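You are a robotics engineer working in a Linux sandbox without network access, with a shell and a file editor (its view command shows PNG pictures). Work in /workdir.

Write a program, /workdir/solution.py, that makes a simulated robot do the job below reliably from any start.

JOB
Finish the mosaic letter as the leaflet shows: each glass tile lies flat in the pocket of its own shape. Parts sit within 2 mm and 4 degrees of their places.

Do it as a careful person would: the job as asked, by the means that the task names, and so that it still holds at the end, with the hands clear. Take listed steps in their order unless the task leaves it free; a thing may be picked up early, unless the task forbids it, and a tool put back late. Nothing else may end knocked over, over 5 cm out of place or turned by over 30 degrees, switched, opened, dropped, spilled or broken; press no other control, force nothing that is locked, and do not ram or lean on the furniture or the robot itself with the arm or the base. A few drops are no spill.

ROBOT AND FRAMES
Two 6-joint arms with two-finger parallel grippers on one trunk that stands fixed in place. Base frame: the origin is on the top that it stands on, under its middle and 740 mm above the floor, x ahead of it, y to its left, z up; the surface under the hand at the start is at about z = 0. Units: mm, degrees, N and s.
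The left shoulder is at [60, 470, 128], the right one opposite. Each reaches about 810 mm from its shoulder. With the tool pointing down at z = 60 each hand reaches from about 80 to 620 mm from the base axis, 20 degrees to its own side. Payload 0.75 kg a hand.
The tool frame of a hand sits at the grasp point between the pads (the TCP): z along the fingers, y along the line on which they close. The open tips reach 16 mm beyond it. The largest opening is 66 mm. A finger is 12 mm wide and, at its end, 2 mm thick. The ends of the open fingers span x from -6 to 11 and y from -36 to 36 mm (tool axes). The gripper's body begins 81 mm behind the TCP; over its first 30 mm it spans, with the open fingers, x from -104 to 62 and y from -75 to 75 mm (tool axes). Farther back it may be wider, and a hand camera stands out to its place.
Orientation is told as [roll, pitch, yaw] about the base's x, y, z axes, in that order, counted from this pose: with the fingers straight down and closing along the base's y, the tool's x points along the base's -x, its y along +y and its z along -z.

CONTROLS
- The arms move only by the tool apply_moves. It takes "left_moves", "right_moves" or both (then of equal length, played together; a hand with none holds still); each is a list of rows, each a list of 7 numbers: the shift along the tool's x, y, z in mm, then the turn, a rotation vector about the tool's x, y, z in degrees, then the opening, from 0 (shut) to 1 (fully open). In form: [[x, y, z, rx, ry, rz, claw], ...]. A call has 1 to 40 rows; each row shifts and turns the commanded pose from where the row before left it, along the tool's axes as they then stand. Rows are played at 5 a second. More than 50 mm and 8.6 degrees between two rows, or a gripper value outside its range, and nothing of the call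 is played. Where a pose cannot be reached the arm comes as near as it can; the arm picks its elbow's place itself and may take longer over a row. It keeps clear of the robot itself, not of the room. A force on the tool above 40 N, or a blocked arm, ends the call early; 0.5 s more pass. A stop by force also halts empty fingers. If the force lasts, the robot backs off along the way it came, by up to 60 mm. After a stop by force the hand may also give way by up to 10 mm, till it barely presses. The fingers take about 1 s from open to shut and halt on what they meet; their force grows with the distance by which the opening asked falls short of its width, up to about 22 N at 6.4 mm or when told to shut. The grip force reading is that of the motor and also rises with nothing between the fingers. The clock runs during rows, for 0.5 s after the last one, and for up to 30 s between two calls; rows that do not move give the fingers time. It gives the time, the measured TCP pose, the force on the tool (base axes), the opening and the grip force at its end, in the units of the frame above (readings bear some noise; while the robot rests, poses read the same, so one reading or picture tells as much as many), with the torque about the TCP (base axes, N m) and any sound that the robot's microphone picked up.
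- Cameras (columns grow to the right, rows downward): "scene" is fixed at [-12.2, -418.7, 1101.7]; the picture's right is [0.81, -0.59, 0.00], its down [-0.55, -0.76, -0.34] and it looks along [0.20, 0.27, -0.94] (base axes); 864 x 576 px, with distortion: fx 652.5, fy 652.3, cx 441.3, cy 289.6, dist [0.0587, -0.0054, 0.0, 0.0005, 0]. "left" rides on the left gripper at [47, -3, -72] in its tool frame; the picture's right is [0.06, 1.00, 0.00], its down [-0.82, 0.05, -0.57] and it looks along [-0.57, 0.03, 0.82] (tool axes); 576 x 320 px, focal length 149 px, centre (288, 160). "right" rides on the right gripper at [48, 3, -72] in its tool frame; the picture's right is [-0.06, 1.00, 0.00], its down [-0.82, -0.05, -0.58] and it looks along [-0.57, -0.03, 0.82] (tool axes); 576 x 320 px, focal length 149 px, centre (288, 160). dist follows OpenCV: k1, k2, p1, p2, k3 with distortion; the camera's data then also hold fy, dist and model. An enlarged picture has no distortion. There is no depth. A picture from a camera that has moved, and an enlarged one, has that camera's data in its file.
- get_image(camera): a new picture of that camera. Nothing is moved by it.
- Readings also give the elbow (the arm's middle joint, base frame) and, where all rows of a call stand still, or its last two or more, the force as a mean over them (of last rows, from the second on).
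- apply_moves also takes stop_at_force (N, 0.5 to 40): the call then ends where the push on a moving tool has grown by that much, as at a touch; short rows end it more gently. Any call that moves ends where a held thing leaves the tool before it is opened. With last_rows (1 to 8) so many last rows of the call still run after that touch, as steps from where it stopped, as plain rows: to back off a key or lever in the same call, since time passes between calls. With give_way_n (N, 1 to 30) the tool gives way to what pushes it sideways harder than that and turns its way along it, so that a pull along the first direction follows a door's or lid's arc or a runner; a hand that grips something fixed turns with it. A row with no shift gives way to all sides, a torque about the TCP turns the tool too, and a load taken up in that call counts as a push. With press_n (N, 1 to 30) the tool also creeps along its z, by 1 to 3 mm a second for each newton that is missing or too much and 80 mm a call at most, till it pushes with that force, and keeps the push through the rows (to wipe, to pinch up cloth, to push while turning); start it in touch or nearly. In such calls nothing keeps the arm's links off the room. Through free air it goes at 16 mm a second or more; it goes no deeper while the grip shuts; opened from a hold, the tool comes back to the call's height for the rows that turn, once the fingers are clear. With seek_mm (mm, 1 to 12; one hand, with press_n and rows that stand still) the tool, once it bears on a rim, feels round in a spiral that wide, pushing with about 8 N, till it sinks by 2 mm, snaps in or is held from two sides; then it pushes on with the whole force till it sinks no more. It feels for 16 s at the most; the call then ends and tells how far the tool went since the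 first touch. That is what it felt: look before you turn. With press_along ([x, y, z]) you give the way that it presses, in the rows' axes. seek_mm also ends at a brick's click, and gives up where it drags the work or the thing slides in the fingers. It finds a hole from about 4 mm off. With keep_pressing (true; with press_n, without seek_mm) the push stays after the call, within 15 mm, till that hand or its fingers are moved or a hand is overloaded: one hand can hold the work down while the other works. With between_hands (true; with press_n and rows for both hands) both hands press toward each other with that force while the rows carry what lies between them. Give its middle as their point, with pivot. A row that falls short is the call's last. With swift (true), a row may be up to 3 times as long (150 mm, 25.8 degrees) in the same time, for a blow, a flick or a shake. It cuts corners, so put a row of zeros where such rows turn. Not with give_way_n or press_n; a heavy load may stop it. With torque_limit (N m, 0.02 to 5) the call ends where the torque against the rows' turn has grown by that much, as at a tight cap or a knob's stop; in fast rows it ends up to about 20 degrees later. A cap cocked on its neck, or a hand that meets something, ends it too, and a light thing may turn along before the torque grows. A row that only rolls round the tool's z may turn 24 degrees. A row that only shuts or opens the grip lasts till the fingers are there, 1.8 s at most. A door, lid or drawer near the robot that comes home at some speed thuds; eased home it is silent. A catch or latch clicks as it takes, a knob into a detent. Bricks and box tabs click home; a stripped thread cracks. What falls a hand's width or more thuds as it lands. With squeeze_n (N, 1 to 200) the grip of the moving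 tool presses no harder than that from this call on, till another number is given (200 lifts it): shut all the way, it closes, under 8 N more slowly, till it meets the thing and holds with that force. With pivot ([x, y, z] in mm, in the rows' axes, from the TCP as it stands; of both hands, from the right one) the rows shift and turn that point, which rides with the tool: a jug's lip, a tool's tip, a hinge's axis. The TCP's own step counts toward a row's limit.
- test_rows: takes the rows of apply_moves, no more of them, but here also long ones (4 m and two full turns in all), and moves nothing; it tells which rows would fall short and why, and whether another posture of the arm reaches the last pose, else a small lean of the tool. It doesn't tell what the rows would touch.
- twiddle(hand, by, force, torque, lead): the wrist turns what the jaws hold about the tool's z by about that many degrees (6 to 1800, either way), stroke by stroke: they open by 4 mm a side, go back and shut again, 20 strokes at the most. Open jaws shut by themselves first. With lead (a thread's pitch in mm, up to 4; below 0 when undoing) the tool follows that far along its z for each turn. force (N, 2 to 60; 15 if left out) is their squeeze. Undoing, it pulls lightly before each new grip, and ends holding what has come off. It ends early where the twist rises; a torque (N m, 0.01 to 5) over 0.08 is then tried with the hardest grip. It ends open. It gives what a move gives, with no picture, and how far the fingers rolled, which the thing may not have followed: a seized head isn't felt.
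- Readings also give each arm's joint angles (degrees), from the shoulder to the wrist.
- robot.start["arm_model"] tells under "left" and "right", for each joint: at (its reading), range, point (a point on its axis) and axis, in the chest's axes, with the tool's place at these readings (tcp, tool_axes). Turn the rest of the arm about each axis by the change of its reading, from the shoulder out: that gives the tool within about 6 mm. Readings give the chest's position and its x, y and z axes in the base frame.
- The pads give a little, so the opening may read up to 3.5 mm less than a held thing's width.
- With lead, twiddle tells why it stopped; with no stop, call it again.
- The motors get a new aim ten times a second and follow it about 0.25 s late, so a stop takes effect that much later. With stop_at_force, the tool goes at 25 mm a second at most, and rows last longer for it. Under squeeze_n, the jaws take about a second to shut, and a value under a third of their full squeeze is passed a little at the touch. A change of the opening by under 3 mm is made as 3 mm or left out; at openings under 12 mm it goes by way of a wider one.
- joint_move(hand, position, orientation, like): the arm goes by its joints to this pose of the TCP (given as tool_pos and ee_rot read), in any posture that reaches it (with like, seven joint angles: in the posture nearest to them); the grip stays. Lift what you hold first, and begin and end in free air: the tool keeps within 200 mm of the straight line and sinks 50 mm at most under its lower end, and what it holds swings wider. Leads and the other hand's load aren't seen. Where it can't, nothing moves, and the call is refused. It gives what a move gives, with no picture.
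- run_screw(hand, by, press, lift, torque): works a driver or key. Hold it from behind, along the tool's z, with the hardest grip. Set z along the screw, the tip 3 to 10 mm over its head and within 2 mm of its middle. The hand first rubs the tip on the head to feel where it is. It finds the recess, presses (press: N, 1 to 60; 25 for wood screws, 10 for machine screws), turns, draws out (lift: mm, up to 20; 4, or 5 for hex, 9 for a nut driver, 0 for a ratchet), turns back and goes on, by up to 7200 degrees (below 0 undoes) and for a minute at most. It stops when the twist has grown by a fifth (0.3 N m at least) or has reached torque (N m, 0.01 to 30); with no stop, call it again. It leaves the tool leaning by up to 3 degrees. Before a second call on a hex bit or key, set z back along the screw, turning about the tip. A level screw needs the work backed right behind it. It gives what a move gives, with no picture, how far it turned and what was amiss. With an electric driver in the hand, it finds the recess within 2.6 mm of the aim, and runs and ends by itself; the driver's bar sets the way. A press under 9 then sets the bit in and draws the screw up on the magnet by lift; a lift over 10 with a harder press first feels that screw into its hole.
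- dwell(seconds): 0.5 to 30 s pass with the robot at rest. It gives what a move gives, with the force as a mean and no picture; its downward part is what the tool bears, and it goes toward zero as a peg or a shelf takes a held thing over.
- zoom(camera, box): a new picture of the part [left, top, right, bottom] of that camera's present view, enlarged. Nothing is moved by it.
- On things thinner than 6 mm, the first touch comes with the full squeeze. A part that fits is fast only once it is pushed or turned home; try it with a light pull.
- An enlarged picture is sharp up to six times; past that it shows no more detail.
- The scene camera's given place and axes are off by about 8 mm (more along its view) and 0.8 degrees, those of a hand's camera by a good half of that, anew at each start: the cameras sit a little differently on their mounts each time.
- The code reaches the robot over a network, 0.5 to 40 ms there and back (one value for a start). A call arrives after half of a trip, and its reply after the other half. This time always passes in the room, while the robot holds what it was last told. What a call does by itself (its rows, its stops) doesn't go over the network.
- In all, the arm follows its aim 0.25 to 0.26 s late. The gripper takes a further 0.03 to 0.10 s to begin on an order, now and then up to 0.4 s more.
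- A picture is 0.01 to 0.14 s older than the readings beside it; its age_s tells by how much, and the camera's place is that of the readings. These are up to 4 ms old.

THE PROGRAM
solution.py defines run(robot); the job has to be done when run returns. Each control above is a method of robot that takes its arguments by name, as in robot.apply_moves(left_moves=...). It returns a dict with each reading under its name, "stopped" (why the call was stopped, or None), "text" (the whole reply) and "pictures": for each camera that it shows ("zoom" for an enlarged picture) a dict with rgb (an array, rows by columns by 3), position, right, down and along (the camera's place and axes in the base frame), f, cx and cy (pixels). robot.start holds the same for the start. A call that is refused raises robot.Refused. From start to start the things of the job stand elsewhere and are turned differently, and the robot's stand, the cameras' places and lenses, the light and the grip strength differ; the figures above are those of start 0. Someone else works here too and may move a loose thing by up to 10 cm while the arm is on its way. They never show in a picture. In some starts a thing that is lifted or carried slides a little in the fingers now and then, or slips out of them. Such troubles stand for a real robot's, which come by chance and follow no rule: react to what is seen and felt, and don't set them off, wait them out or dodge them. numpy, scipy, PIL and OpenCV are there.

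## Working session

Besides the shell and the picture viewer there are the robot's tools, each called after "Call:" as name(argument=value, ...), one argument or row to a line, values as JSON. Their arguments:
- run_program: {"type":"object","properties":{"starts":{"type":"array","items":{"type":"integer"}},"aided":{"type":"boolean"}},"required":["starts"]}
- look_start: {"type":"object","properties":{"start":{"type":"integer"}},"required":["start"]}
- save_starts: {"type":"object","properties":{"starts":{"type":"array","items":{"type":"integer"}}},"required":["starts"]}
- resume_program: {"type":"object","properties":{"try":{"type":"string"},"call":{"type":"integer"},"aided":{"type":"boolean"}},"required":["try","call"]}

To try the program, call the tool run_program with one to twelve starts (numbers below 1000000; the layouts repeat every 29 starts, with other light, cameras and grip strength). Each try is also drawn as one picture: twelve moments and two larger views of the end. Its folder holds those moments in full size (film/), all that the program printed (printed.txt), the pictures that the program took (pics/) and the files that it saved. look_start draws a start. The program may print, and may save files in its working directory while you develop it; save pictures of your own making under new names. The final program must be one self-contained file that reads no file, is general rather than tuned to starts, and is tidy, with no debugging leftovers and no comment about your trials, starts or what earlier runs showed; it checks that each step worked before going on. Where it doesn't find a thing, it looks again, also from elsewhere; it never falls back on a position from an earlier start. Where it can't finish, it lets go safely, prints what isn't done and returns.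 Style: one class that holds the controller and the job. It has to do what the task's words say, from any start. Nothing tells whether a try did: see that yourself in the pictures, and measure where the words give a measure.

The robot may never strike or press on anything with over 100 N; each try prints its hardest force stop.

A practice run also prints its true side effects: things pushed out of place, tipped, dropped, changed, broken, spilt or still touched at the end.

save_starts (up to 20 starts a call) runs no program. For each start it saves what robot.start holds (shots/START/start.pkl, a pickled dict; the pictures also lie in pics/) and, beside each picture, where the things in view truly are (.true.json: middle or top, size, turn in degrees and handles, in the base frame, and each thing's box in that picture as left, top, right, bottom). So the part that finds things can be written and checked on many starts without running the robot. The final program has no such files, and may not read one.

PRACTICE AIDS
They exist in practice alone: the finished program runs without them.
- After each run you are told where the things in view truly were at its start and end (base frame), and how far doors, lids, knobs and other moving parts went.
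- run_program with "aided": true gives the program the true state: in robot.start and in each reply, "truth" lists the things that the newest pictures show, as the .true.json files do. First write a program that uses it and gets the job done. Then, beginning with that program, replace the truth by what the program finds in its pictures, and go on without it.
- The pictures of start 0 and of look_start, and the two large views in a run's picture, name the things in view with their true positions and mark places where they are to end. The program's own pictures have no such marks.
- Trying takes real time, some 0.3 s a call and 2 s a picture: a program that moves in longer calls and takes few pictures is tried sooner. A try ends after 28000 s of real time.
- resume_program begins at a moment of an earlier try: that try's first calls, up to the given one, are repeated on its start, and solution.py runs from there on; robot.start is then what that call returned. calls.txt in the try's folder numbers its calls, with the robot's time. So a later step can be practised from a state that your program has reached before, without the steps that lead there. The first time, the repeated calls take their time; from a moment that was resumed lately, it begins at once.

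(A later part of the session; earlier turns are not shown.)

```bash
cd /workdir && cat src/b_see.py
```

```text
    # ---------------------------------------------------------------- pictures

    @staticmethod
    def make_view(picture):
        axes = np.stack([picture[name] for name in ("right", "down", "along")], axis=1)
        return SimpleNamespace(image=np.asarray(picture["rgb"], np.float32), f=picture["f"],
                               centre=np.array([picture["cx"], picture["cy"]]),
                               pose=rigid(picture["position"], axes=axes), covers=[])

    def look(self, arm, points=None):
        """A picture by an arm's camera, or by the scene camera, enlarged so as to frame these points."""
        lens = arm.lens if arm else self.scene
        if arm:
            lens.pose = self.grip_pose(arm) @ arm.mount
        size = np.array(lens.image.shape[1::-1], float)
        low, high = np.zeros(2), size
        if points is not None:
            where = np.clip(pixels(lens, points), 0, size)
            low, high = where.min(axis=0), where.max(axis=0)
        half = size / 2 * np.clip(((high - low) / size).max(), 1 / 6, 1)
        middle = np.clip((low + high) / 2, half, size - half)
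        box = np.clip([middle - half, middle + half], 0, size).ravel()
        reply = self.robot.zoom(camera=arm.name if arm else "scene", box=box.tolist())
        view = self.make_view(reply["pictures"]["zoom"])
        view.pose = lens.pose
        if arm:
            view.covers = [moved(self.grip_pose(arm), finger_corners(self.opening(arm), side, (0, 55)))
                           for side in (1, -1)]
        return view

    @staticmethod
    def hidden(view, covers, margin):
        """An image that is 1 where convex bodies, given by their corners, stand in the way."""
        mask = np.zeros(view.image.shape[:2], np.uint8)
        for corners in covers:
            seen = moved(inverse(view.pose), corners)
            if seen[:, 2].min() > 3:
                hull = cv2.convexHull(np.clip(project(view, seen), -1e4, 1e4).astype(np.int32))
                cv2.fillConvexPoly(mask, hull, 1)
                cv2.polylines(mask, [hull], True, 1, 1 + int(2 * margin * view.f / seen[:, 2].max()))
        return mask.astype(np.float32)

    @staticmethod
    def contrast(view, kind, pose):
        """An image whose values fall as one leaves a thing of this kind, at about this pose, across its outline."""
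        if kind in HUES:
            hue = np.float32(HUES[kind])
            like, unlike = view.image @ hue, np.abs(view.image @ np.cross(hue, np.float32([0.577] * 3)))
            like -= np.clip(1.5 * unlike - 0.5 * like - 5, 0, np.maximum(like, 0))
            glint = GLINT_WIDTH * view.f / np.linalg.norm(pose[:3, 3] - view.pose[:3, 3])
            return cv2.morphologyEx(like, cv2.MORPH_CLOSE, disc(glint / 2))
        weights = {"white": (0.1, 0.2, 0.7), "pocket": (0, -0.4, -0.6), "finger": (-0.33, -0.33, -0.33)}
        return view.image @ np.float32(weights[kind])

    # ------------------------------------------------------------ model fitting

    def measure_edges(self, view, image, mask, pose, edges, reach, either_way):
        """Find each model edge across its direction.

        Returns which samples are in view and, for those, the pixels that a small twist of the model
        moves them by, their distance from the edge found (NaN if there is none) and their pixels per mm.
        """
        to_camera = inverse(view.pose) @ pose
        seen = moved(to_camera, edges[:, 0])
        where = project(view, seen)
        along = unit(project(view, moved(to_camera, edges[:, 0] + edges[:, 1])) - where)
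        across = np.c_[-along[:, 1], along[:, 0]]
        scale = ((project(view, moved(to_camera, edges[:, 0] + edges[:, 2])) - where) * across).sum(axis=1)
        across, scale = across * np.sign(scale)[:, None], np.abs(scale)
        keep = (seen[:, 2] > 20) & (scale > 0.3) & (sample(mask, where[:, None])[:, 0] == 0)
        if not keep.any():
            return keep, np.zeros((0, 6)), np.zeros(0), np.zeros(0)
        edges, seen, where, along, across, scale = (a[keep] for a in (edges, seen, where, along, across, scale))
        window = np.maximum(reach * scale, 1.5)[:, None]
        steps = np.arange(-np.ceil(window.max()) - 1.5, np.ceil(window.max()) + 1.6, 0.5)
        line = where[:, None] + steps[:, None] * across[:, None]
        profile = sum(sample(image, line + shift * along[:, None]) for shift in (-1.3, 0, 1.3)) / 3
        fall = np.nan_to_num(profile[:, :-3] - profile[:, 3:])
        steps = steps[:-3] + 0.75
        if either_way or image.ndim == 3:
            fall = np.linalg.norm(np.atleast_3d(fall), axis=2)
        merit = np.where(np.abs(steps) <= window + 0.5, fall * np.exp(-0.5 * (steps / window) ** 2), -1)
        merit[:, 1:-1] *= (fall[:, 1:-1] >= fall[:, :-2]) & (fall[:, 1:-1] >= fall[:, 2:])
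        peak = np.clip(merit.argmax(axis=1), 1, len(steps) - 2)
        before, top, after = (fall[np.arange(len(peak)), peak + i] for i in (-1, 0, 1))
        distance = steps[peak] + 0.25 * np.clip((after - before) / np.maximum(2 * top - before - after, 1e-6), -1, 1)
        distance[(top < 3.5) | (merit.max(axis=1) <= 0)] = np.nan
        pull = view.f / seen[:, 2:] * np.c_[across, -(across * seen[:, :2]).sum(axis=1) / seen[:, 2]]
        pull = pull @ to_camera[:3, :3]
        return keep, np.c_[pull, np.cross(edges[:, 0], pull)], distance, scale

    def fit(self, sights, pose, kind, spread, reaches, about=np.eye(4), play=0.3):
        """Refine a pose on the edges in several pictures.

        sights lists (view, contrast image, mask, function from pose to edges).  spread is how far the model's
        frame about may stray from the first guess.  support is the share of the edges in view that match.
        """
        expected, turn, scaling = pose, about[:3, :3].T, np.eye(7)
        scaling[:6, :6] = np.block([[turn, turn @ np.cross(np.eye(3), about[:3, 3]).T], [0 * turn, turn]])
        # A seventh unknown takes up the pixels by which glare widens the pale rim.
        scaling /= np.r_[spread, 1.0 if kind == "pocket" else 0.001][:, None]
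        stiffness = scaling.T @ scaling
        for reach in reaches:
            parts = [self.measure_edges(view, image, mask, pose, edges(pose), reach, kind == "white")
                     for view, image, mask, edges in sights]
            in_view, slopes, distance, scale = (np.concatenate(part) for part in zip(*parts))
            found = np.isfinite(distance)
            slopes, distance, scale = np.c_[slopes[found], np.ones(found.sum())], distance[found], scale[found]
            strayed, change = np.r_[untwist(inverse(expected) @ pose), 0], np.zeros(7)
            for narrowing in (1.5, 2, 3, 4, 6, 8):
                miss = (distance - slopes @ change) / np.maximum(reach * scale / narrowing, 0.45)
                weight = 1 / (1 + miss ** 2) ** 2
                change = np.linalg.solve(slopes.T @ (slopes * weight[:, None]) + stiffness,
                                         slopes.T @ (weight * distance) - stiffness @ strayed)
            pose = pose @ twist(change)
        matched = np.zeros_like(in_view)
        matched[np.flatnonzero(in_view)[found]] = np.abs(distance - slopes @ change) < np.maximum(play * scale, 0.7)
        return SimpleNamespace(pose=pose, matched=matched, in_view=in_view,
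                               support=matched.sum() / max(in_view.sum(), 1))

    def scan(self, view, image, edges, pose, spread, pivot, count=1200):
        """Search widely round pose, at random and ever more closely, for the best match of a thing's outline.

        edges gives the outline as seen from places in the thing's frame; spread is about pivot.
        Returns the pose and the mean fall of the image across the outline.
        """
        to_pivot, to_camera, width = inverse(pivot) @ pose, inverse(view.pose) @ pivot, 1.8
        scale = view.f / np.linalg.norm(moved(inverse(view.pose), middle_of(pose)))
        guesses = self.random.normal(size=(3 * count, 6)) * spread
        for coarse in (3.0, 2.0, 1.5, 1.0, 1.0, 0.7):
            blurred = cv2.GaussianBlur(image, (0, 0), max(0.6, 0.3 * coarse * width * scale))
            poses = np.tile(np.eye(4), (len(guesses), 1, 1))
            poses[:, :3, :3], poses[:, :3, 3] = Rotation.from_rotvec(guesses[:, 3:]).as_matrix(), guesses[:, :3]
            poses = to_camera @ poses @ to_pivot
            points, _, outward = np.moveaxis(edges(inverse(poses)[:, :3, 3]), -2, 0)
            weights = np.linalg.norm(outward, axis=-1)
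            inner, outer = (sample(blurred, project(view, (points + by * width * outward)
                                                    @ poses[:, :3, :3].transpose(0, 2, 1) + poses[:, None, :3, 3]))
                            for by in (-coarse, 0.6))
            fall = (np.clip(np.nan_to_num(inner - outer), -35, 35) * weights).sum(axis=-1) / weights.sum(axis=-1)
            best = guesses[np.argsort(-fall)[:count // 40]]
            scatter = 0.3 * np.cov(best.T) + np.diag(0.002 * np.square(spread))
            guesses = np.vstack([best, best[self.random.integers(len(best), size=count)]
                                 + self.random.multivariate_normal(np.zeros(6), scatter, count)])
        return pivot @ twist(best[0]) @ to_pivot, fall.max()

    def match_outlines(self, view, area, shapes, low, high, count):
        """Slide and turn flat shapes over an area; yields (shape's index, x, y, yaw, share that matches).

        Sides that face the camera are looked for at the height low, the others at the height high.
        """
        cell, ways = 2.0, 16
        fine = np.stack(np.meshgrid(*(np.arange(a, b, cell / 2) for a, b in zip(*area))), axis=-1)
        ground = fine[::2, ::2]
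        tensors = []
        for z in (low, high):
            flat = cv2.GaussianBlur(sample(view.image, pixels(view, at_height(fine, z))), (0, 0), 0.8)
            dy, dx = (np.nan_to_num(d) for d in np.gradient(flat, axis=(0, 1)))
            tensors.append([cv2.blur((a * b).sum(axis=2), (2, 2))[::2, ::2] for a, b in ((dx, dx), (dx, dy), (dy, dy))])
        border = int(max(np.abs(edges[:, 0, :2]).max() for edges in shapes) * 1.5 / cell) + 2
        maps = []
        for angle in np.arange(ways) * 2 * np.pi / ways:
            c, s = np.cos(angle), np.sin(angle)
            xx, xy, yy = np.where((view.pose[:2, 3] - ground) @ (c, s) > 0, *tensors)
            power = np.maximum(c * c * xx + 2 * c * s * xy + s * s * yy, 0)
            strength = np.clip(np.sqrt(power) / 8 - 0.2, 0, 1) * (power / (xx + yy + 1e-6)) ** 3
            strength = 0.5 * strength + 0.5 * cv2.dilate(strength, np.ones((3, 3)))
            maps.append(np.pad((100 * strength).astype(np.uint16), border))
        rows, columns = ground.shape[:2]
        for index, edges in enumerate(shapes):
            best, best_yaw = np.zeros((rows, columns), np.uint16), np.zeros((rows, columns))
            turns = int(np.linalg.norm(edges[:, 0, :2], axis=1).max() * 2)
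            for yaw in np.arange(turns) * 2 * np.pi / turns:
                shifts = np.rint(moved(flat_pose(0, 0, 0, yaw), edges[:, 0])[:, :2] / cell).astype(int) + border
                facing = np.rint((np.arctan2(edges[:, 2, 1], edges[:, 2, 0]) + yaw) * ways / (2 * np.pi)).astype(int)
                total = np.zeros_like(best)
                for (i, j), way in zip(shifts, facing % ways):
                    total += maps[way][j:j + rows, i:i + columns]
                best_yaw[total > best] = yaw
                best = np.maximum(best, total)
            for _ in range(count):
                j, i = np.unravel_index(best.argmax(), best.shape)
                yield index, *ground[j, i], best_yaw[j, i], best[j, i] / (100 * len(edges))
                best[max(j - 6, 0):j + 7, max(i - 6, 0):i + 7] = 0

    # -------------------------------------------------------------- the blank

    def rim_edges(self, step=2.0):
        """The edges of the blank's pale top, with 'outward' pointing onto it."""
        border = outline(letter_shape(), RIM_HEIGHT, step, 3.0) * np.array([1, 1, -1])[:, None]
        return np.vstack([border] + [outline(pocket, RIM_HEIGHT, step)
                                     for k, pocket in enumerate(self.pockets) if k not in self.laid])

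    def rough_rim(self):
        return np.vstack([outline(inset(pocket, 0.5), RIM_HEIGHT, 14.0, 5.0) for pocket in self.pockets])

    def scan_blank(self, view, pose, spread, pivot):
        edges = self.rim_edges()[::4]
        return self.scan(view, self.contrast(view, "pocket", pose), lambda _: edges, pose, spread, pivot)[0]

    def fit_blank(self, view, pose, spread, reaches, about=rigid((0, 0, RIM_HEIGHT))):
        edges = self.rim_edges()
        covers = [moved(pose @ self.seats[k], prism(self.shapes[k], POCKET_DEPTH, TILE_HEIGHT)) for k in self.laid]
        sight = view, self.contrast(view, "pocket", pose), self.hidden(view, view.covers + covers, 1.5), lambda _: edges
        return self.fit([sight], pose, "pocket", spread, reaches, about)

    @staticmethod
    def blank_corners(pose, margin):
        reach = BEND_OUTER + margin
        return moved(pose, at_height(rectangle((-reach, -reach), (reach, reach)), RIM_HEIGHT))

    def find_blank(self, arm):
        """Find the blank with an arm's camera, or with the scene camera, whose pose is then corrected by it."""
        view = self.look(arm)
        for _, x, y, yaw, _ in self.match_outlines(view, WORK_AREA, [self.rough_rim()], RIM_HEIGHT, RIM_HEIGHT, 4):
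            guess = flat_pose(x, y, 0, yaw)
            view = self.look(arm, self.blank_corners(guess, 15))
            pose = self.scan_blank(view, guess, (4, 4, 6, 0.02, 0.02, 0.03), guess)
            found = self.fit_blank(view, pose, (15, 15, 15, 0.03, 0.03, 0.05), (1.5, 1.0, 0.7, 0.5))
            if found.support > 0.55:
                self.blank = flat_pose(*found.pose[:2, 3], 0, yaw_of(found.pose))
                if not arm:
                    self.scene.pose = self.blank @ inverse(found.pose) @ self.scene.pose
                return True
        return False

    # ------------------------------------------------------------- the leaflet

    def find_leaflet(self, arm):
        """Find the leaflet as a bright leaning rectangle that faces the robot."""
        view = self.look(arm)
        slope = np.hypot(*LEAFLET_TOP)
        face = np.array([(0, 1, 0), (LEAFLET_TOP[0] / slope, 0, LEAFLET_TOP[1] / slope)])
        edges = outline(rectangle((-LEAFLET_WIDTH / 2, 0), (LEAFLET_WIDTH / 2, slope)), 0, 20.0, 10.0)[..., :2] @ face
        paper = np.log(view.image.min(axis=2) + 20)
        guesses = np.array(list(itertools.product(np.arange(250, 700, 7.0), np.arange(-420, 421, 7.0),
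                                                  np.arange(-30, 31, 2.5) * DEG)))
        for width in (7.0, 5.0, 3.0, 2.5):
            blurred = cv2.GaussianBlur(paper, (0, 0), 0.15 * width)
            scores = []
            for part in np.array_split(guesses, 1 + len(guesses) // 5000):
                turns = Rotation.from_rotvec(np.outer(part[:, 2], (0, 0, 1))).as_matrix().transpose(0, 2, 1)
                inner, outer = (sample(blurred, pixels(view, (edges[:, 0] + by * edges[:, 2]) @ turns
                                                       + at_height(part[:, None, :2], 0)))
                                for by in (-width, width))
                bright = np.nan_to_num(np.clip(inner - np.percentile(paper[::8, ::8], 97), -0.6, -0.2) + 0.4)
                scores.append((np.clip(np.nan_to_num(inner - outer), -0.1, 0.3) + 0.5 * bright).mean(axis=1))
            scores = np.concatenate(scores)
            best = guesses[np.argsort(-scores)[:40]]
            guesses = np.vstack([best, np.repeat(best, 60, axis=0)
                                 + self.random.normal(size=(2400, 3)) * (0.6, 0.6, 0.003) * width])
        if scores.max() > 0.12:
            self.leaflet = flat_pose(best[0, 0], best[0, 1], 0, best[0, 2])
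        return self.leaflet is not None

    # --------------------------------------------------------------- the tiles

    def tile_edges(self, k, view, pose):
        """A tile's edges in a picture: its near face, then its far one, with no outward direction where unseen."""
        edges = outline(self.shapes[k], 0.0, 1.5, 2.0)
        eye = moved(inverse(pose), view.pose[:3, 3])
        sight = (*eye[:2], max(eye[2], TILE_HEIGHT - eye[2])) - edges[:, 0]
        slant = np.arctan2((sight * edges[:, 2]).sum(axis=1), sight[:, 2])
        shown = np.sin(slant) * TILE_HEIGHT * view.f / np.linalg.norm(sight, axis=1) > 3.5
        near, bend = edges.copy(), np.where(slant > 0, 30 * DEG, -slant)
        near[:, 0] -= TILE_ROUNDING * (1 - np.cos(bend))[:, None] * edges[:, 2]
        near[:, 0, 2] = TILE_HEIGHT - TILE_ROUNDING * (1 - np.sin(bend))
        edges[~shown | (k in self.laid), 2] = 0
        edges = np.vstack([near, edges])
        if eye[2] < TILE_HEIGHT / 2:
            edges[:, 0, 2] = TILE_HEIGHT - edges[:, 0, 2]
        return edges

    def tile_corners(self, k, pose, margin=0.0):
        shape = self.shapes[k] + margin * unit(self.shapes[k])
        return moved(pose, prism(shape, 0, TILE_HEIGHT))

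    def fit_tile(self, view, k, guesses, spread, reaches=(3.0, 2.0, 1.2, 0.8, 0.5), about=np.eye(4)):
        """Fit a tile's edges from each of the first guesses, and give the best fit.

        A side matches by its top or by its foot; seen is the share of the outline that is in view.
        """
        sight = (view, self.contrast(view, COLOURS[k], guesses[0]), self.hidden(view, view.covers, 1.0),
                 lambda pose: self.tile_edges(k, view, pose))
        fits = [self.fit([sight], guess, COLOURS[k], spread, reaches, about) for guess in guesses]
        for found in fits:
            matched, in_view = (flags.reshape(2, -1).any(axis=0) for flags in (found.matched, found.in_view))
            found.support, found.seen = matched.sum() / max(in_view.sum(), 1), in_view.mean()
            found.merit = found.support + 0.5 * found.matched.mean() - 0.1 * min(tilt_of(found.pose), 0.6)
        return max(fits, key=lambda found: found.merit)

    def scan_tile(self, view, k, pose, spread, pivot, count):
        """Search round a pose for a tile's silhouette, in which the shaded sides count as much as the top."""
        image, edges = self.contrast(view, COLOURS[k], pose), all_edges(self.shapes[k], 9.0)
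        ring = outline(rectangle((-1, -1), (1, 1)), 0.0, 0.2, 0.1)[:, :1]
        inside, outside = (np.median(np.nan_to_num(sample(image, pixels(view, middle_of(pose) + by * ring))))
                           for by in (5, 42))
        image = np.minimum(image, max((inside + outside) / 2, outside + 15))
        return self.scan(view, image, lambda eyes: visible_edges(edges, eyes, False), pose, spread, pivot, count)

    def fit_any_side(self, view, k, pose, spread, pivot):
        """Fit a tile from whichever side it is seen; spread is about pivot."""
        edges, mask = all_edges(self.shapes[k], 1.5), self.hidden(view, view.covers, 1.0)

        def shown(inner):
            return lambda pose: visible_edges(edges, moved(inverse(pose), view.pose[:3, 3]), inner)

        guesses = [pose, self.scan_tile(view, k, pose, np.multiply(spread, 0.5), pivot, 600)[0]]
        sights = [(view, self.contrast(view, COLOURS[k], pose), mask, shown(False)),
                  (view, view.image, mask, shown(True))]
        found = max((self.fit(sights, guess, COLOURS[k], spread, (3.0, 2.0, 1.2, 0.8, 0.8), inverse(guess) @ pivot, 0.6)
                     for guess in guesses), key=lambda fit: fit.support)
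        found.seen = found.in_view.sum() / sum(shown(inner)(found.pose)[:, 2].any(axis=1).sum() for inner in (0, 1))
        if face_on(view, found.pose):
            finer = self.fit_tile(view, k, [*guesses, found.pose], (10, 10, 10, 0.3, 0.3, 0.3), about=TILE_MIDDLE)
            found = max(finer, found, key=lambda fit: fit.support)
        else:
            # Edges within the silhouette are faint, and some are always missed.
            found.support **= 0.7
        return found

    def tumbles(self, view, k, middle):
        """Ways in which a tile on the line of sight through middle may lie, as (pose, spread, pivot) for a search.

        It rests on one of its faces or sides; where something is near, it may also lean on that.
        """
        ray = unit(view.pose[:3, 3] - middle)
        for (stage, rest), yaw in itertools.product(self.rests(k, 2), np.arange(10) * 36 * DEG):
            on_table = middle + ray * (middle_of(rest)[2] - middle[2]) / ray[2]
            pose = self.settled(view, k, flat_pose(*on_table, yaw) @ rigid(-middle_of(rest)) @ rest)
            place = middle_of(pose)
            yield pose, (4, 4, 5 if place[2] > on_table[2] + 1 else 1, 0.02, 0.02, 0.25), rigid(place)
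            if stage != 1 and self.low_distance(place, without=k) < 40:
                yield pose, LEANING, rigid(place, np.cross((0, 0, 1), ray))

    def fit_tumbled(self, view, k, middle):
        """Fit a tile that lies anyhow about a place."""
        tries = [(*self.scan_tile(view, k, *tumble, 400), *tumble[1:]) for tumble in self.tumbles(view, k, middle)]
        fits = []
        for pose, _, spread, pivot in sorted(tries, key=lambda found: -found[1]):
            if len(fits) < 12 and all(np.linalg.norm(offset(pose, found.pose)[3:]) > 0.2 for found in fits):
                fits.append(self.fit_any_side(view, k, pose, spread, rigid(middle_of(pose), axes=pivot[:3, :3])))
        return max(fits, key=lambda fit: fit.support + self.plausible(view, k, fit.pose) - 0.03 * tilt_of(fit.pose))

    def colour_match(self, view, k, pose):
        """From 0 to 1, how well the colours within a tile's silhouette suit that tile."""
        edge = outline(self.shapes[k], TILE_HEIGHT if face_on(view, pose) else TILE_HEIGHT / 2, 1.5, 2.0)
        inner = np.vstack([edge[:, 0] - by * edge[:, 2] for by in (1.5, 4, 8)])
        inside, table = (sample(view.image, pixels(view, moved(pose, points))[:, None])[:, 0]
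                         for points in (inner, edge[:, 0] + 12 * edge[:, 2]))
        inside, table = (colours[np.isfinite(colours[:, 0])] for colours in (inside, table))
        if min(len(inside), len(table)) < 10:
            return 0.0
        table = table[np.argsort(np.ptp(table, axis=1) / (table.sum(axis=1) + 1))[:len(table) // 2]].mean(axis=0)
        colour = inside.mean(axis=0) * np.clip(table.mean() / (table + 1), 0.9, 1.1)
        chroma = colour - colour.mean()
        vivid = np.linalg.norm(chroma)
        if COLOURS[k] == "white":
            vivid, light = min(vivid, np.sqrt(3) * inside.mean(axis=0).std()), colour.mean() / table.mean()
            return float(np.clip((32 - vivid) / 14, 0, 1) * np.clip((light - 0.85) / 0.15, 0, 1))
        hue_error = np.arccos(np.clip(chroma @ unit(np.array(HUES[COLOURS[k]])) / max(vivid, 1e-6), -1, 1))
        return float(np.clip((32 * DEG - hue_error) / (14 * DEG), 0, 1) * np.clip((vivid - 4) / 12, 0, 1))

    def in_sight(self, view, pose):
        """Whether the leaflet, which has tiles printed on it, leaves the view of a tile in this pose free."""
        ray = middle_of(pose) + np.outer(np.geomspace(0.002, 1, 60), view.pose[:3, 3] - middle_of(pose))
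        return self.leaflet_distance(ray).min() > 0

    def plausible(self, view, k, pose):
        """Whether a tile could rest in this pose, and be seen there."""
        edge = moved(pose, np.vstack([outline(self.shapes[k], z, 6.0, 0.0)[:, 0] for z in (0.0, TILE_HEIGHT)]))
        inside = np.minimum(self.low_distance(edge, tiles=False), edge[:, 2]).min() < -17
        afloat = np.minimum(self.low_distance(edge, without=k), edge[:, 2]).min() > 12
        return not inside and not afloat and self.in_sight(view, pose)

    def settled(self, view, k, pose):
        """A tile's pose as seen, brought to rest where it nearly rests, and drawn out of what it is sunk in."""
        middle = middle_of(pose)
        ray = unit(view.pose[:3, 3] - middle)
        for _, rest in self.rests(k, 2):
            up, floor = pose[:3, :3] @ rest[2, :3], middle[2] - middle_of(rest)[2]
            if up[2] > np.cos(4 * DEG):
                sink = floor if floor < 6 else floor - JIG_HEIGHT if abs(floor - JIG_HEIGHT) < 5 else 0
                pose = rigid(middle - ray * sink / ray[2], np.cross(up, (0, 0, 1))) @ rigid(-middle) @ pose
        lifts = np.outer(np.arange(40), ray)
        points = moved(pose, all_edges(self.shapes[k], 9.0)[0]) + lifts[:, None]
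        depths = -np.minimum(self.low_distance(points, without=k), points[..., 2]).min(axis=1)
        return rigid(lifts[np.argmax(depths < POCKET_DEPTH)]) @ pose

    def match_tiles(self, view, area, wanted, count):
        """Rough poses of these tiles lying flat on the table in an area, as (share that matches, tile, pose)."""
        shapes = [outline(self.shapes[k], 0, 6.0, 3.0) for k in wanted]
        return [(share, wanted[index], flat_pose(x, y, 0, yaw)) for index, x, y, yaw, share
                in self.match_outlines(view, area, shapes, 0, TILE_HEIGHT - 1, count)]

    def rating(self, view, k, found):
        """A factor from 0 to 1 for a sighting, by its colour, by how much of it is in view and by its place."""
        return self.plausible(view, k, found.pose) * min(1.0, found.seen + 0.15) \
            * (0.75 + 0.25 * self.colour_match(view, k, found.pose))

    def glimpse_tiles(self, view, area):
        """The unlaid tiles that seem to lie flat on the table in an area, as (score, tile, pose), the best first."""
        glimpses = []
        for share, k, pose in self.match_tiles(view, area, self.unlaid(), 5):
            if share > 0.35 and self.colour_match(view, k, pose) > 0:
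                found = self.fit_tile(view, k, [pose], (5, 5, 1, 0.003, 0.003, 0.2), (3.0, 2.0, 1.2, 0.8))
                glimpses.append(((share + found.support) / 2 * self.rating(view, k, found), k,
                                 flat_pose(*found.pose[:2, 3], 0, yaw_of(found.pose))))
        return sorted((glimpse for glimpse in glimpses if glimpse[0] > 0.5), key=lambda glimpse: -glimpse[0])

    def spot_tiles(self, arm, glimpses):
        """Enlarge each place where a glimpse does not agree with the map; gives the sightings made there."""
        spotted, places = [], []
        for score, k, place in glimpses:
            if score > 0.6 and apart(place, places) and (k not in self.loose or apart(place, [self.loose[k]])):
                view = self.look(arm, self.tile_corners(k, place, 20))
                for j, pose in [glimpse[1:] for glimpse in glimpses if not apart(glimpse[2], [place])]:
                    found = self.fit_tile(view, j, [pose], (5, 5, 4, 0.01, 0.01, 0.2))
                    spotted.append((found.support * self.rating(view, j, found), j, self.settled(view, j, pose)))
            places.append(place)
        return spotted

    def spot_fallen(self, arm, view, area, k):
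        """Sightings of a tile lying anyhow in an area, from the patches of its colour that nothing accounts for."""
        height = 0.8 * RIM_HEIGHT
        ground = np.stack(np.meshgrid(*(np.arange(a, b, 2.0) for a, b in zip(*area))), axis=-1)
        known = [self.tile_corners(j, pose) for j, pose in self.tile_poses().items() if COLOURS[j] == COLOURS[k]]
        colour = self.contrast(view, COLOURS[k], rigid((*np.mean(area, axis=0), height)))
        colour[self.hidden(view, view.covers + known, 0) > 0] = np.nan
        patches = np.nan_to_num(sample(colour, pixels(view, at_height(ground, height))), nan=-50)
        patches = cv2.GaussianBlur(cv2.erode(patches, disc(3)), (0, 0), 3)
        spotted = []
        for _ in range(12):
            place = ground.reshape(-1, 2)[patches.argmax()]
            patches[np.linalg.norm(ground - place, axis=-1) < 25] = -np.inf
            guesses = [flat_pose(*place, height, yaw) @ rigid(rotvec=(tilt, 0, 0)) @ inverse(TILE_MIDDLE)
                       for tilt in (0, 90 * DEG) for yaw in np.arange(6) * 60 * DEG]
            if max(self.colour_match(view, k, guess) for guess in guesses) > 0.3 and self.in_sight(view, guesses[0]):
                close = self.look(arm, self.tile_corners(k, guesses[0], 30))
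                found = self.fit_tumbled(close, k, middle_of(guesses[0]))
                spotted.append((found.support * self.rating(close, k, found), k, self.settled(close, k, found.pose)))
                if spotted[-1][0] > 0.9 or len(spotted) == 4:
                    break
        return spotted

    def note_tiles(self, spotted):
        """Enter the surest of these sightings in the map, one for each tile and for each place."""
        noted = {}
        for score, k, pose in sorted(spotted, key=lambda sighting: -sighting[0]):
            if score > 0.8 and k not in noted and apart(pose, noted.values()):
                noted[k] = pose
        self.loose = {**{k: pose for k, pose in self.loose.items() if apart(pose, noted.values())}, **noted}

    def tile_poses(self):
        return {**self.loose, **{k: self.blank @ self.seats[k] for k in self.laid}}

    def unlaid(self):
        return [k for k in range(len(POCKETS)) if k not in self.laid]

    def missing(self):
        return [k for k in self.unlaid() if k not in self.loose]

    def survey(self):
        """Look for all loose tiles with the scene camera, part by part of the table; gives all glimpses."""
        (x0, y0), (x1, y1) = WORK_AREA
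        glimpses = []
        for xs, ys in itertools.product(itertools.pairwise(np.linspace(x0, x1, 3)),
                                        itertools.pairwise(np.linspace(y0, y1, 4))):
            area = ((xs[0] - 35, ys[0] - 35), (xs[1] + 35, ys[1] + 35))
            glimpses += self.glimpse_tiles(self.look(None, at_height(rectangle(*area), 0)), area)
        glimpses.sort(key=lambda glimpse: -glimpse[0])
        self.note_tiles(self.spot_tiles(None, glimpses))
        return glimpses
```

```bash
cd /workdir && cat src/e_job.py
```

```text
    # --------------------------------------------------------------- searching

    def search(self, place, fallen=None):
        """Look with a hand camera at what lies round a place, also for a fallen tile, and enter it in the map."""
        for arm, grip in itertools.islice(self.viewpoints(np.r_[place[:2], 0], 270), 1):
            arm.gap = FULL_OPENING
            self.travel(arm, grip)
            area = place[:2] - 160, place[:2] + 160
            view = self.look(arm, at_height(rectangle(*area), 0))
            spotted = self.spot_tiles(arm, self.glimpse_tiles(view, area))
            if fallen in self.missing() and not any(k == fallen and score > 0.93 for score, k, _ in spotted):
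                self.note_tiles([sighting for sighting in spotted if sighting[1] != fallen])
                spotted += self.spot_fallen(arm, view, area, fallen)
            self.note_tiles(spotted)

    def search_round(self, place, k):
        """Look for a tile at a place, and then in a ring round it."""
        for step in ((0, 0), (80, 0), (-80, 0), (0, 80), (0, -80)):
            if k in self.missing():
                self.search(place[:2] + step, k)

    def find_tiles(self, wanted, fallen=None):
        """Get these tiles into the map: by the scene camera, then by the hands.

        These look first where a missing tile was glimpsed, then where the robot's dark parts hide the table.
        """
        for arm in self.arms:
            self.park(arm)
        glimpses = self.survey()
        grid = self.blank[:2, 3] + self.random.uniform(-25, 25, 2) + list(itertools.product(*SEARCH_GRID))
        grid = grid[self.leaflet_distance(at_height(grid, 5)) > 0]
        view, cell = self.look(None), list(itertools.product(range(-80, 81, 16), repeat=2))
        light = np.nan_to_num(sample(view.image.max(axis=2), pixels(view, at_height(grid[:, None] + cell, 0))))
        places, searched = list(grid[np.argsort(-(light < 0.6 * np.median(light)).mean(axis=1))]), []
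        while places and set(wanted) & set(self.missing()):
            hints = [pose[:2, 3] for score, k, pose in glimpses
                     if score > 0.6 and k in self.missing() and apart(pose, self.loose.values())
                     and all(np.linalg.norm(pose[:2, 3] - place) > 60 for place in searched)]
            searched.append(hints[0] if hints else places.pop(0))
            self.search(searched[-1], fallen)

    def locate(self, arm, k):
        """Look closely at a tile where the map has it, and correct the map; tells whether it lies about as mapped."""
        expected = self.loose[k]
        middle = middle_of(expected)
        view = self.look(arm, np.vstack([self.tile_corners(k, expected, 25), middle + 25 * np.eye(3)]))
        if tilt_of(expected) < 2 * DEG and expected[2, 3] < 3:
            area = middle[:2] - 55, middle[:2] + 55
            guesses = [flat_pose(*middle[:2], 0, yaw_of(expected))]
            guesses += [pose for _, _, pose in self.match_tiles(view, area, [k], 3)]
            found = self.fit_tile(view, k, guesses, (5, 5, 0.7, 0.002, 0.002, 0.1))
        else:
            found = self.fit_any_side(view, k, expected, (8, 8, 6, 0.12, 0.12, 0.2), rigid(middle))
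        if found.support < 0.9:
            tumbled = self.fit_tumbled(view, k, middle)
            if tumbled.support > found.support + 0.08 and self.plausible(view, k, tumbled.pose):
                found = tumbled
        if found.support < 0.72 or found.seen < 0.5 or self.colour_match(view, k, found.pose) < 0.2:
            raise Trouble(f"tile {k + 1} is not where it was")
        self.loose[k] = self.settled(view, k, found.pose)
        shift, turn = np.linalg.norm(offset(self.loose[k], expected).reshape(2, 3), axis=1)
        return shift < 15 and turn < 10 * DEG

    # ------------------------------------------------------- picking and laying

    def check_load(self, arm, view, load, spread):
        """Measure anew how a tile sits in the fingers, where it may have slid; tells whether it is seen there.

        spread is how far it is expected to have strayed, in the grip's axes.
        """
        k, grip, about = load.tile, self.grip_pose(arm), inverse(load.pose)
        found = self.fit_tile(view, k, [grip @ load.pose], spread, about=about)
        if found.support < 0.88:
            slides = itertools.product((0, -4, 4, -8, 8, -12, 12), (0, 4), (0, -0.2, 0.2))
            guesses = [grip @ rigid((x, 0, z), (0, swing, 0)) @ load.pose for x, z, swing in slides]
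            slid = self.fit_tile(view, k, guesses, (3, 0.5, 3, 0.005, 0.05, 0.03), about=about)
            found = slid if slid.support > max(0.8, found.support + 0.12) else found
        seen = found.support > 0.62 and found.seen > 0.3 and face_on(view, found.pose)
        if seen:
            load.pose = inverse(grip) @ found.pose
        return seen

    def grip(self, arm, k, grasp):
        """Bring the open fingers down beside a tile and shut them; gives the tile as it is seen to be held."""
        goal = self.loose[k] @ grasp.pose
        self.shift(arm, goal)
        if self.steer(arm, goal, (1.0, 1.0, 0.6 * DEG, 1.5 * DEG), 9) > 3.5:
            raise Trouble(f"the fingers do not get down beside tile {k + 1}")
        self.set_gap(arm, 0)
        if not -5 < self.opening(arm) - grasp.width < 3.5:
            raise Trouble(f"the fingers missed tile {k + 1}")
        load = SimpleNamespace(tile=k, grasp=grasp, pose=inverse(self.grip_pose(arm)) @ self.loose[k])
        view = self.look(arm, self.tile_corners(k, self.loose[k], 8))
        self.check_load(arm, view, load, (2, 2, 0.6, 0.003, 0.003, 0.08))
        self.loose[k] = self.grip_pose(arm) @ load.pose
        return load

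    def pick(self, arm, k, grasp):
        """From above a tile: grip it, once more if the fingers sit too high or too low, and lift it."""
        if self.clearance([self.loose[k] @ grasp.pose], arm.gap, without=k)[0, 0] < 5:
            self.set_gap(arm, grasp.width + 7)
        self.steer(arm, raised(self.loose[k] @ grasp.pose, HOVER - 8), (1.5, 6.0, 1.0 * DEG, 2.0 * DEG), 3)
        load = self.grip(arm, k, grasp)
        if abs(inverse(load.pose)[2, 3] - grasp.pose[2, 3]) > 2.2:
            self.set_gap(arm, grasp.width + 8)
            load = self.grip(arm, k, grasp)
        arm.load = load
        del self.loose[k]
        self.rise(arm, HOVER)

    def release(self, arm):
        """Open the fingers a little and draw them up."""
        self.set_gap(arm, max(self.opening(arm), arm.gap) + 7)
        arm.load = None
        self.rise(arm, HOVER)

    def lower(self, arm, goal, beyond):
        """Swing the shoulder alone down to the height of goal and beyond; gives the shift left over."""
        joints = self.joints(arm)
        pose, jacobian = self.forward(arm, joints)
        swing = np.eye(6)[1] * (goal[2, 3] - beyond - pose[2, 3]) / jacobian[2, 1]
        lead = self.resting_lead(arm, joints)
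        lead[1] = arm.lead[int(swing[1] > 0), 1]
        self.play(arm, [joints + lead + swing * share for share in (0.25, 0.5, 0.75, 1.0)])
        return self.grip_pose(arm)[:3, 3] - goal[:3, 3]

    def set_down(self, arm, spot):
        """Leave the held tile on the table."""
        k, load = arm.load.tile, arm.load
        self.travel(arm, raised(spot, HOVER) @ inverse(load.pose))
        self.check_load(arm, self.look(arm, self.tile_corners(k, self.grip_pose(arm) @ load.pose, 12)), load, CARRIED)
        goal = spot @ inverse(load.pose)
        self.shift(arm, raised(goal, 5))
        self.steer(arm, raised(goal, 4), (2.5, 2.5, 1.0 * DEG, 3 * DEG), 3)
        self.lower(arm, goal, 2.0)
        astray = offset(self.grip_pose(arm) @ load.pose, spot)
        self.loose[k] = flat_pose(*(spot[:2, 3] + astray[:2]), 0, astray[5]) @ rigid((*-spot[:2, 3], 0)) @ spot
        self.release(arm)

    def sight_seat(self, view, k):
        """A tile's seat as this picture shows it."""
        seat = self.seats[k]
        found = self.fit_blank(view, self.blank, (3, 3, 3, 0.01, 0.01, 0.02), (3.0, 2.0, 1.2, 0.8, 0.5), seat)
        if found.support < 0.6:
            found = self.fit_blank(view, self.blank, (6, 6, 6, 0.02, 0.02, 0.04), (8.0, 5.0, 3.0, 1.5, 0.8, 0.5), seat)
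        return found.pose @ seat if found.support > 0.5 and found.matched.sum() > 40 else None

    def lay(self, arm):
        """Steer the held tile into its pocket and let go; after each miss, lift it and aim anew."""
        k, load = arm.load.tile, arm.load
        self.travel(arm, raised(self.blank @ self.seats[k], TILE_HEIGHT + 8) @ inverse(load.pose))
        for aside in (0, 0, 0.6, -0.6, 0, 1.1, -1.1):
            view = self.look(arm, self.tile_corners(k, self.blank @ self.seats[k], 50))
            if not self.check_load(arm, view, load, CARRIED):
                raise Trouble(f"tile {k + 1} does not sit in the fingers as it should")
            view.covers.append(self.tile_corners(k, self.grip_pose(arm) @ load.pose))
            seat = self.sight_seat(view, k)
            if seat is None:
                raise Trouble(f"pocket {k + 1} is not seen")
            goal = seat @ inverse(load.pose) @ rigid((aside, 0, 0))
            if self.clearance([goal], self.opening(arm), without=k)[0, 0] < -1 or self.strain(arm, goal, 15) == np.inf:
                raise Trouble(f"tile {k + 1} has slid too far in the fingers")
            if self.grip_pose(arm)[2, 3] - goal[2, 3] > TILE_HEIGHT:
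                self.steer(arm, raised(goal, TILE_HEIGHT + 5), (1.5, 4.0, 1.0 * DEG, 2.0 * DEG), 3)
            brink = self.solve(arm, raised(goal, POCKET_DEPTH - 0.5), self.joints(arm))
            above = self.forward(arm, brink + np.eye(6)[1] * 4.0 / self.forward(arm, brink)[1][2, 1])[0]
            self.shift(arm, above)
            if self.steer(arm, above, (0.35, 2.0, 1.0 * DEG, 0.6 * DEG), 10) < 4:
                x, y, z = self.lower(arm, goal, 2.5)
                if z < POCKET_DEPTH - 1.8 and np.hypot(x, y) < 2.2:
                    self.release(arm)
                    self.laid.add(k)
                    return
            self.rise(arm, 6)
        raise Trouble(f"tile {k + 1} does not go into its pocket")

    def seen_seated(self, arm, k):
        """Whether the hand camera shows a tile lying flat on its pocket's floor."""
        view = self.look(arm, self.tile_corners(k, self.blank @ self.seats[k], 50))
        seat = self.sight_seat(view, k)
        seat = self.blank @ self.seats[k] if seat is None else seat
        level = self.fit_tile(view, k, [seat], (1, 1, 0.1, 0.001, 0.001, 0.01), (2.0, 1.2, 0.8, 0.5))
        found = self.fit_tile(view, k, [level.pose, raised(seat, 3)], (2, 2, 2, 0.04, 0.04, 0.04))
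        if found.support < 0.8:
            ray = unit(view.pose[:3, 3] - middle_of(seat))
            found = self.fit_any_side(view, k, seat, LEANING, rigid(middle_of(seat), np.cross((0, 0, 1), ray)))
        if found.support < 0.8 or found.support < level.support - 0.05:
            return level.support > 0.45 and self.colour_match(view, k, seat) > 0.3
        astray = moved(inverse(seat) @ found.pose, at_height(self.shapes[k], 0)) - at_height(self.shapes[k], 0)
        return -POCKET_DEPTH < astray[:, 2].max() < POCKET_DEPTH / 2 and np.abs(astray[:, :2]).max() < 3.5

    def verify(self, k, arm=None):
        """Make sure that a laid tile is seated, first by this arm from where it is, then from other sides."""
        if arm and self.seen_seated(arm, k):
            return
        for arm, grip in itertools.islice(self.viewpoints(moved(self.blank, self.seats[k][:3, 3]), 145), 2):
            self.travel(arm, grip)
            if self.seen_seated(arm, k):
                return
        self.laid.remove(k)
        self.last_known[k] = self.blank @ self.seats[k]
        raise Trouble(f"tile {k + 1} does not lie flat in its pocket")

    def drag(self, k):
        """Draw a tile that cannot be gripped toward more room, with the shut fingers on its top."""
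        arm, press, shift = self.plan_drag(k)
        expected, arm.gap = self.loose[k], FULL_OPENING
        self.travel(arm, raised(press, HOVER))
        if self.locate(arm, k):
            press = rigid(middle_of(self.loose[k]) - middle_of(expected)) @ press
            self.set_gap(arm, 0)
            self.steer(arm, raised(press, 10), (1.5, 4.0, 2.0 * DEG, 4.0 * DEG), 3)
            for goal in (press, rigid(shift) @ press):
                self.shift(arm, raised(goal, -min(1.5 + self.turns[k] / 2, 5)))
            self.rise(arm, HOVER)
            self.last_known[k] = rigid(shift) @ self.loose.pop(k)
            self.search_round(self.last_known[k][:3, 3], k)

    def handle(self, k):
        """Take a tile one stage further."""
        plan = self.plan(k)
        if plan is None:
            self.drag(k)
            return
        arm, grasp, spot = plan
        arm.gap = min(grasp.width + 16, FULL_OPENING)
        self.travel(arm, raised(self.loose[k] @ grasp.pose, HOVER))
        if not self.locate(arm, k):
            return
        self.pick(arm, k, grasp)
        if spot is None:
            self.lay(arm)
            self.verify(k, arm)
        else:
            self.set_down(arm, spot)

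    # ----------------------------------------------------------------- the job

    def free_hand(self, arm):
        """After a trouble: draw a hand up and, if it still holds a tile, leave that on a free spot."""
        if arm.load and self.opening(arm) < arm.load.grasp.width - 12:
            arm.load = None
        elif not arm.load and arm.gap == 0:
            self.release(arm)
        self.rise(arm, 30)
        with contextlib.suppress(self.robot.Refused):
            self.jump(arm, self.joints(arm) + arm.lead.mean(axis=0))
        if arm.load:
            spot = self.relay(arm.load.tile, self.grip_pose(arm) @ arm.load.pose, arm, arm.load.grasp)
            if spot is None:
                raise Trouble(f"there is no free spot for tile {arm.load.tile + 1}")
            self.set_down(arm, spot)

    def recover(self, k):
        """After a trouble with a tile: empty the hand at work and look anew where the tile may be."""
        for arm in [arm for arm in self.arms if not arm.parked]:
            if arm.load:
                self.last_known[k] = self.grip_pose(arm)
            self.free_hand(arm)
        if k in self.loose:
            self.last_known[k] = self.loose.pop(k)
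        if k in self.last_known:
            self.search_round(self.last_known[k][:3, 3], k)

    def lookouts(self):
        """The cameras to try in turn: the scene camera, then each hand's from over the middle of the table."""
        yield None
        for arm in self.arms:
            side, parked = np.sign(arm.points[1, 1]), arm.aim
            self.jump(arm, self.solve(arm, hand_pose(170, 260 * side, 260, -45 * DEG * side)))
            try:
                yield arm
            finally:
                self.jump(arm, parked)
        yield None

    def prepare(self):
        """Move the arms out of the view, find the blank and the leaflet, and calibrate both arms."""
        for arm in self.arms:
            self.jump(arm, self.solve(arm, self.park_pose(arm, 0)))
            arm.parked = True
        for thing, find in (("blank", self.find_blank), ("leaflet", self.find_leaflet)):
            with contextlib.closing(self.lookouts()) as cameras:
                if not any(map(find, cameras)):
                    raise Trouble(f"the {thing} is not found")
        for arm in self.arms:
            for yaw in (60, -60, 120, -120):
                if self.calibrate_mount(arm):
                    break
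                self.travel(arm, self.park_pose(arm, yaw * DEG))
            if not self.calibrate(arm) and not self.calibrate(arm):
                raise Trouble(f"the {arm.name} hand's camera does not find the blank")

    def work(self):
        """Lay the tiles in their order, then look each one over again; after a trouble, recover and go on."""
        unchecked, shaken = list(range(len(POCKETS))), False
        while unchecked:
            k = (self.unlaid() + unchecked)[0]
            self.turns[k] += 1
            if self.turns[k] > MOST_TURNS:
                raise Trouble(f"tile {k + 1} could not be laid")
            try:
                if shaken:
                    self.recover(k)
                    shaken = False
                if k in self.laid:
                    self.verify(k)
                    unchecked.remove(k)
                    continue
                if k not in self.loose:
                    self.find_tiles(*((self.unlaid(), None) if self.turns[k] == 1 else ([k], k)))
                if k in self.loose:
                    self.handle(k)
            except (Trouble, self.robot.Refused) as trouble:
                print(f"{trouble}; looking again")
                shaken = True

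    def run(self):
        """Do the job, leave the hands empty and clear, and tell what is not done."""
        try:
            self.prepare()
            self.work()
        except (Trouble, self.robot.Refused) as trouble:
            print(f"Giving up: {trouble}.")
        for arm in self.arms if self.leaflet is not None else ():
            with contextlib.suppress(Trouble, self.robot.Refused):
                if self.unlaid() and not arm.parked:
                    self.free_hand(arm)
                self.park(arm)
        left_over = ", ".join(f"{k + 1} ({COLOURS[k]})" for k in self.unlaid())
        print(f"Not done: these tiles are not in their pockets: {left_over}." if left_over
              else "All twelve tiles lie flat in their pockets.")
```

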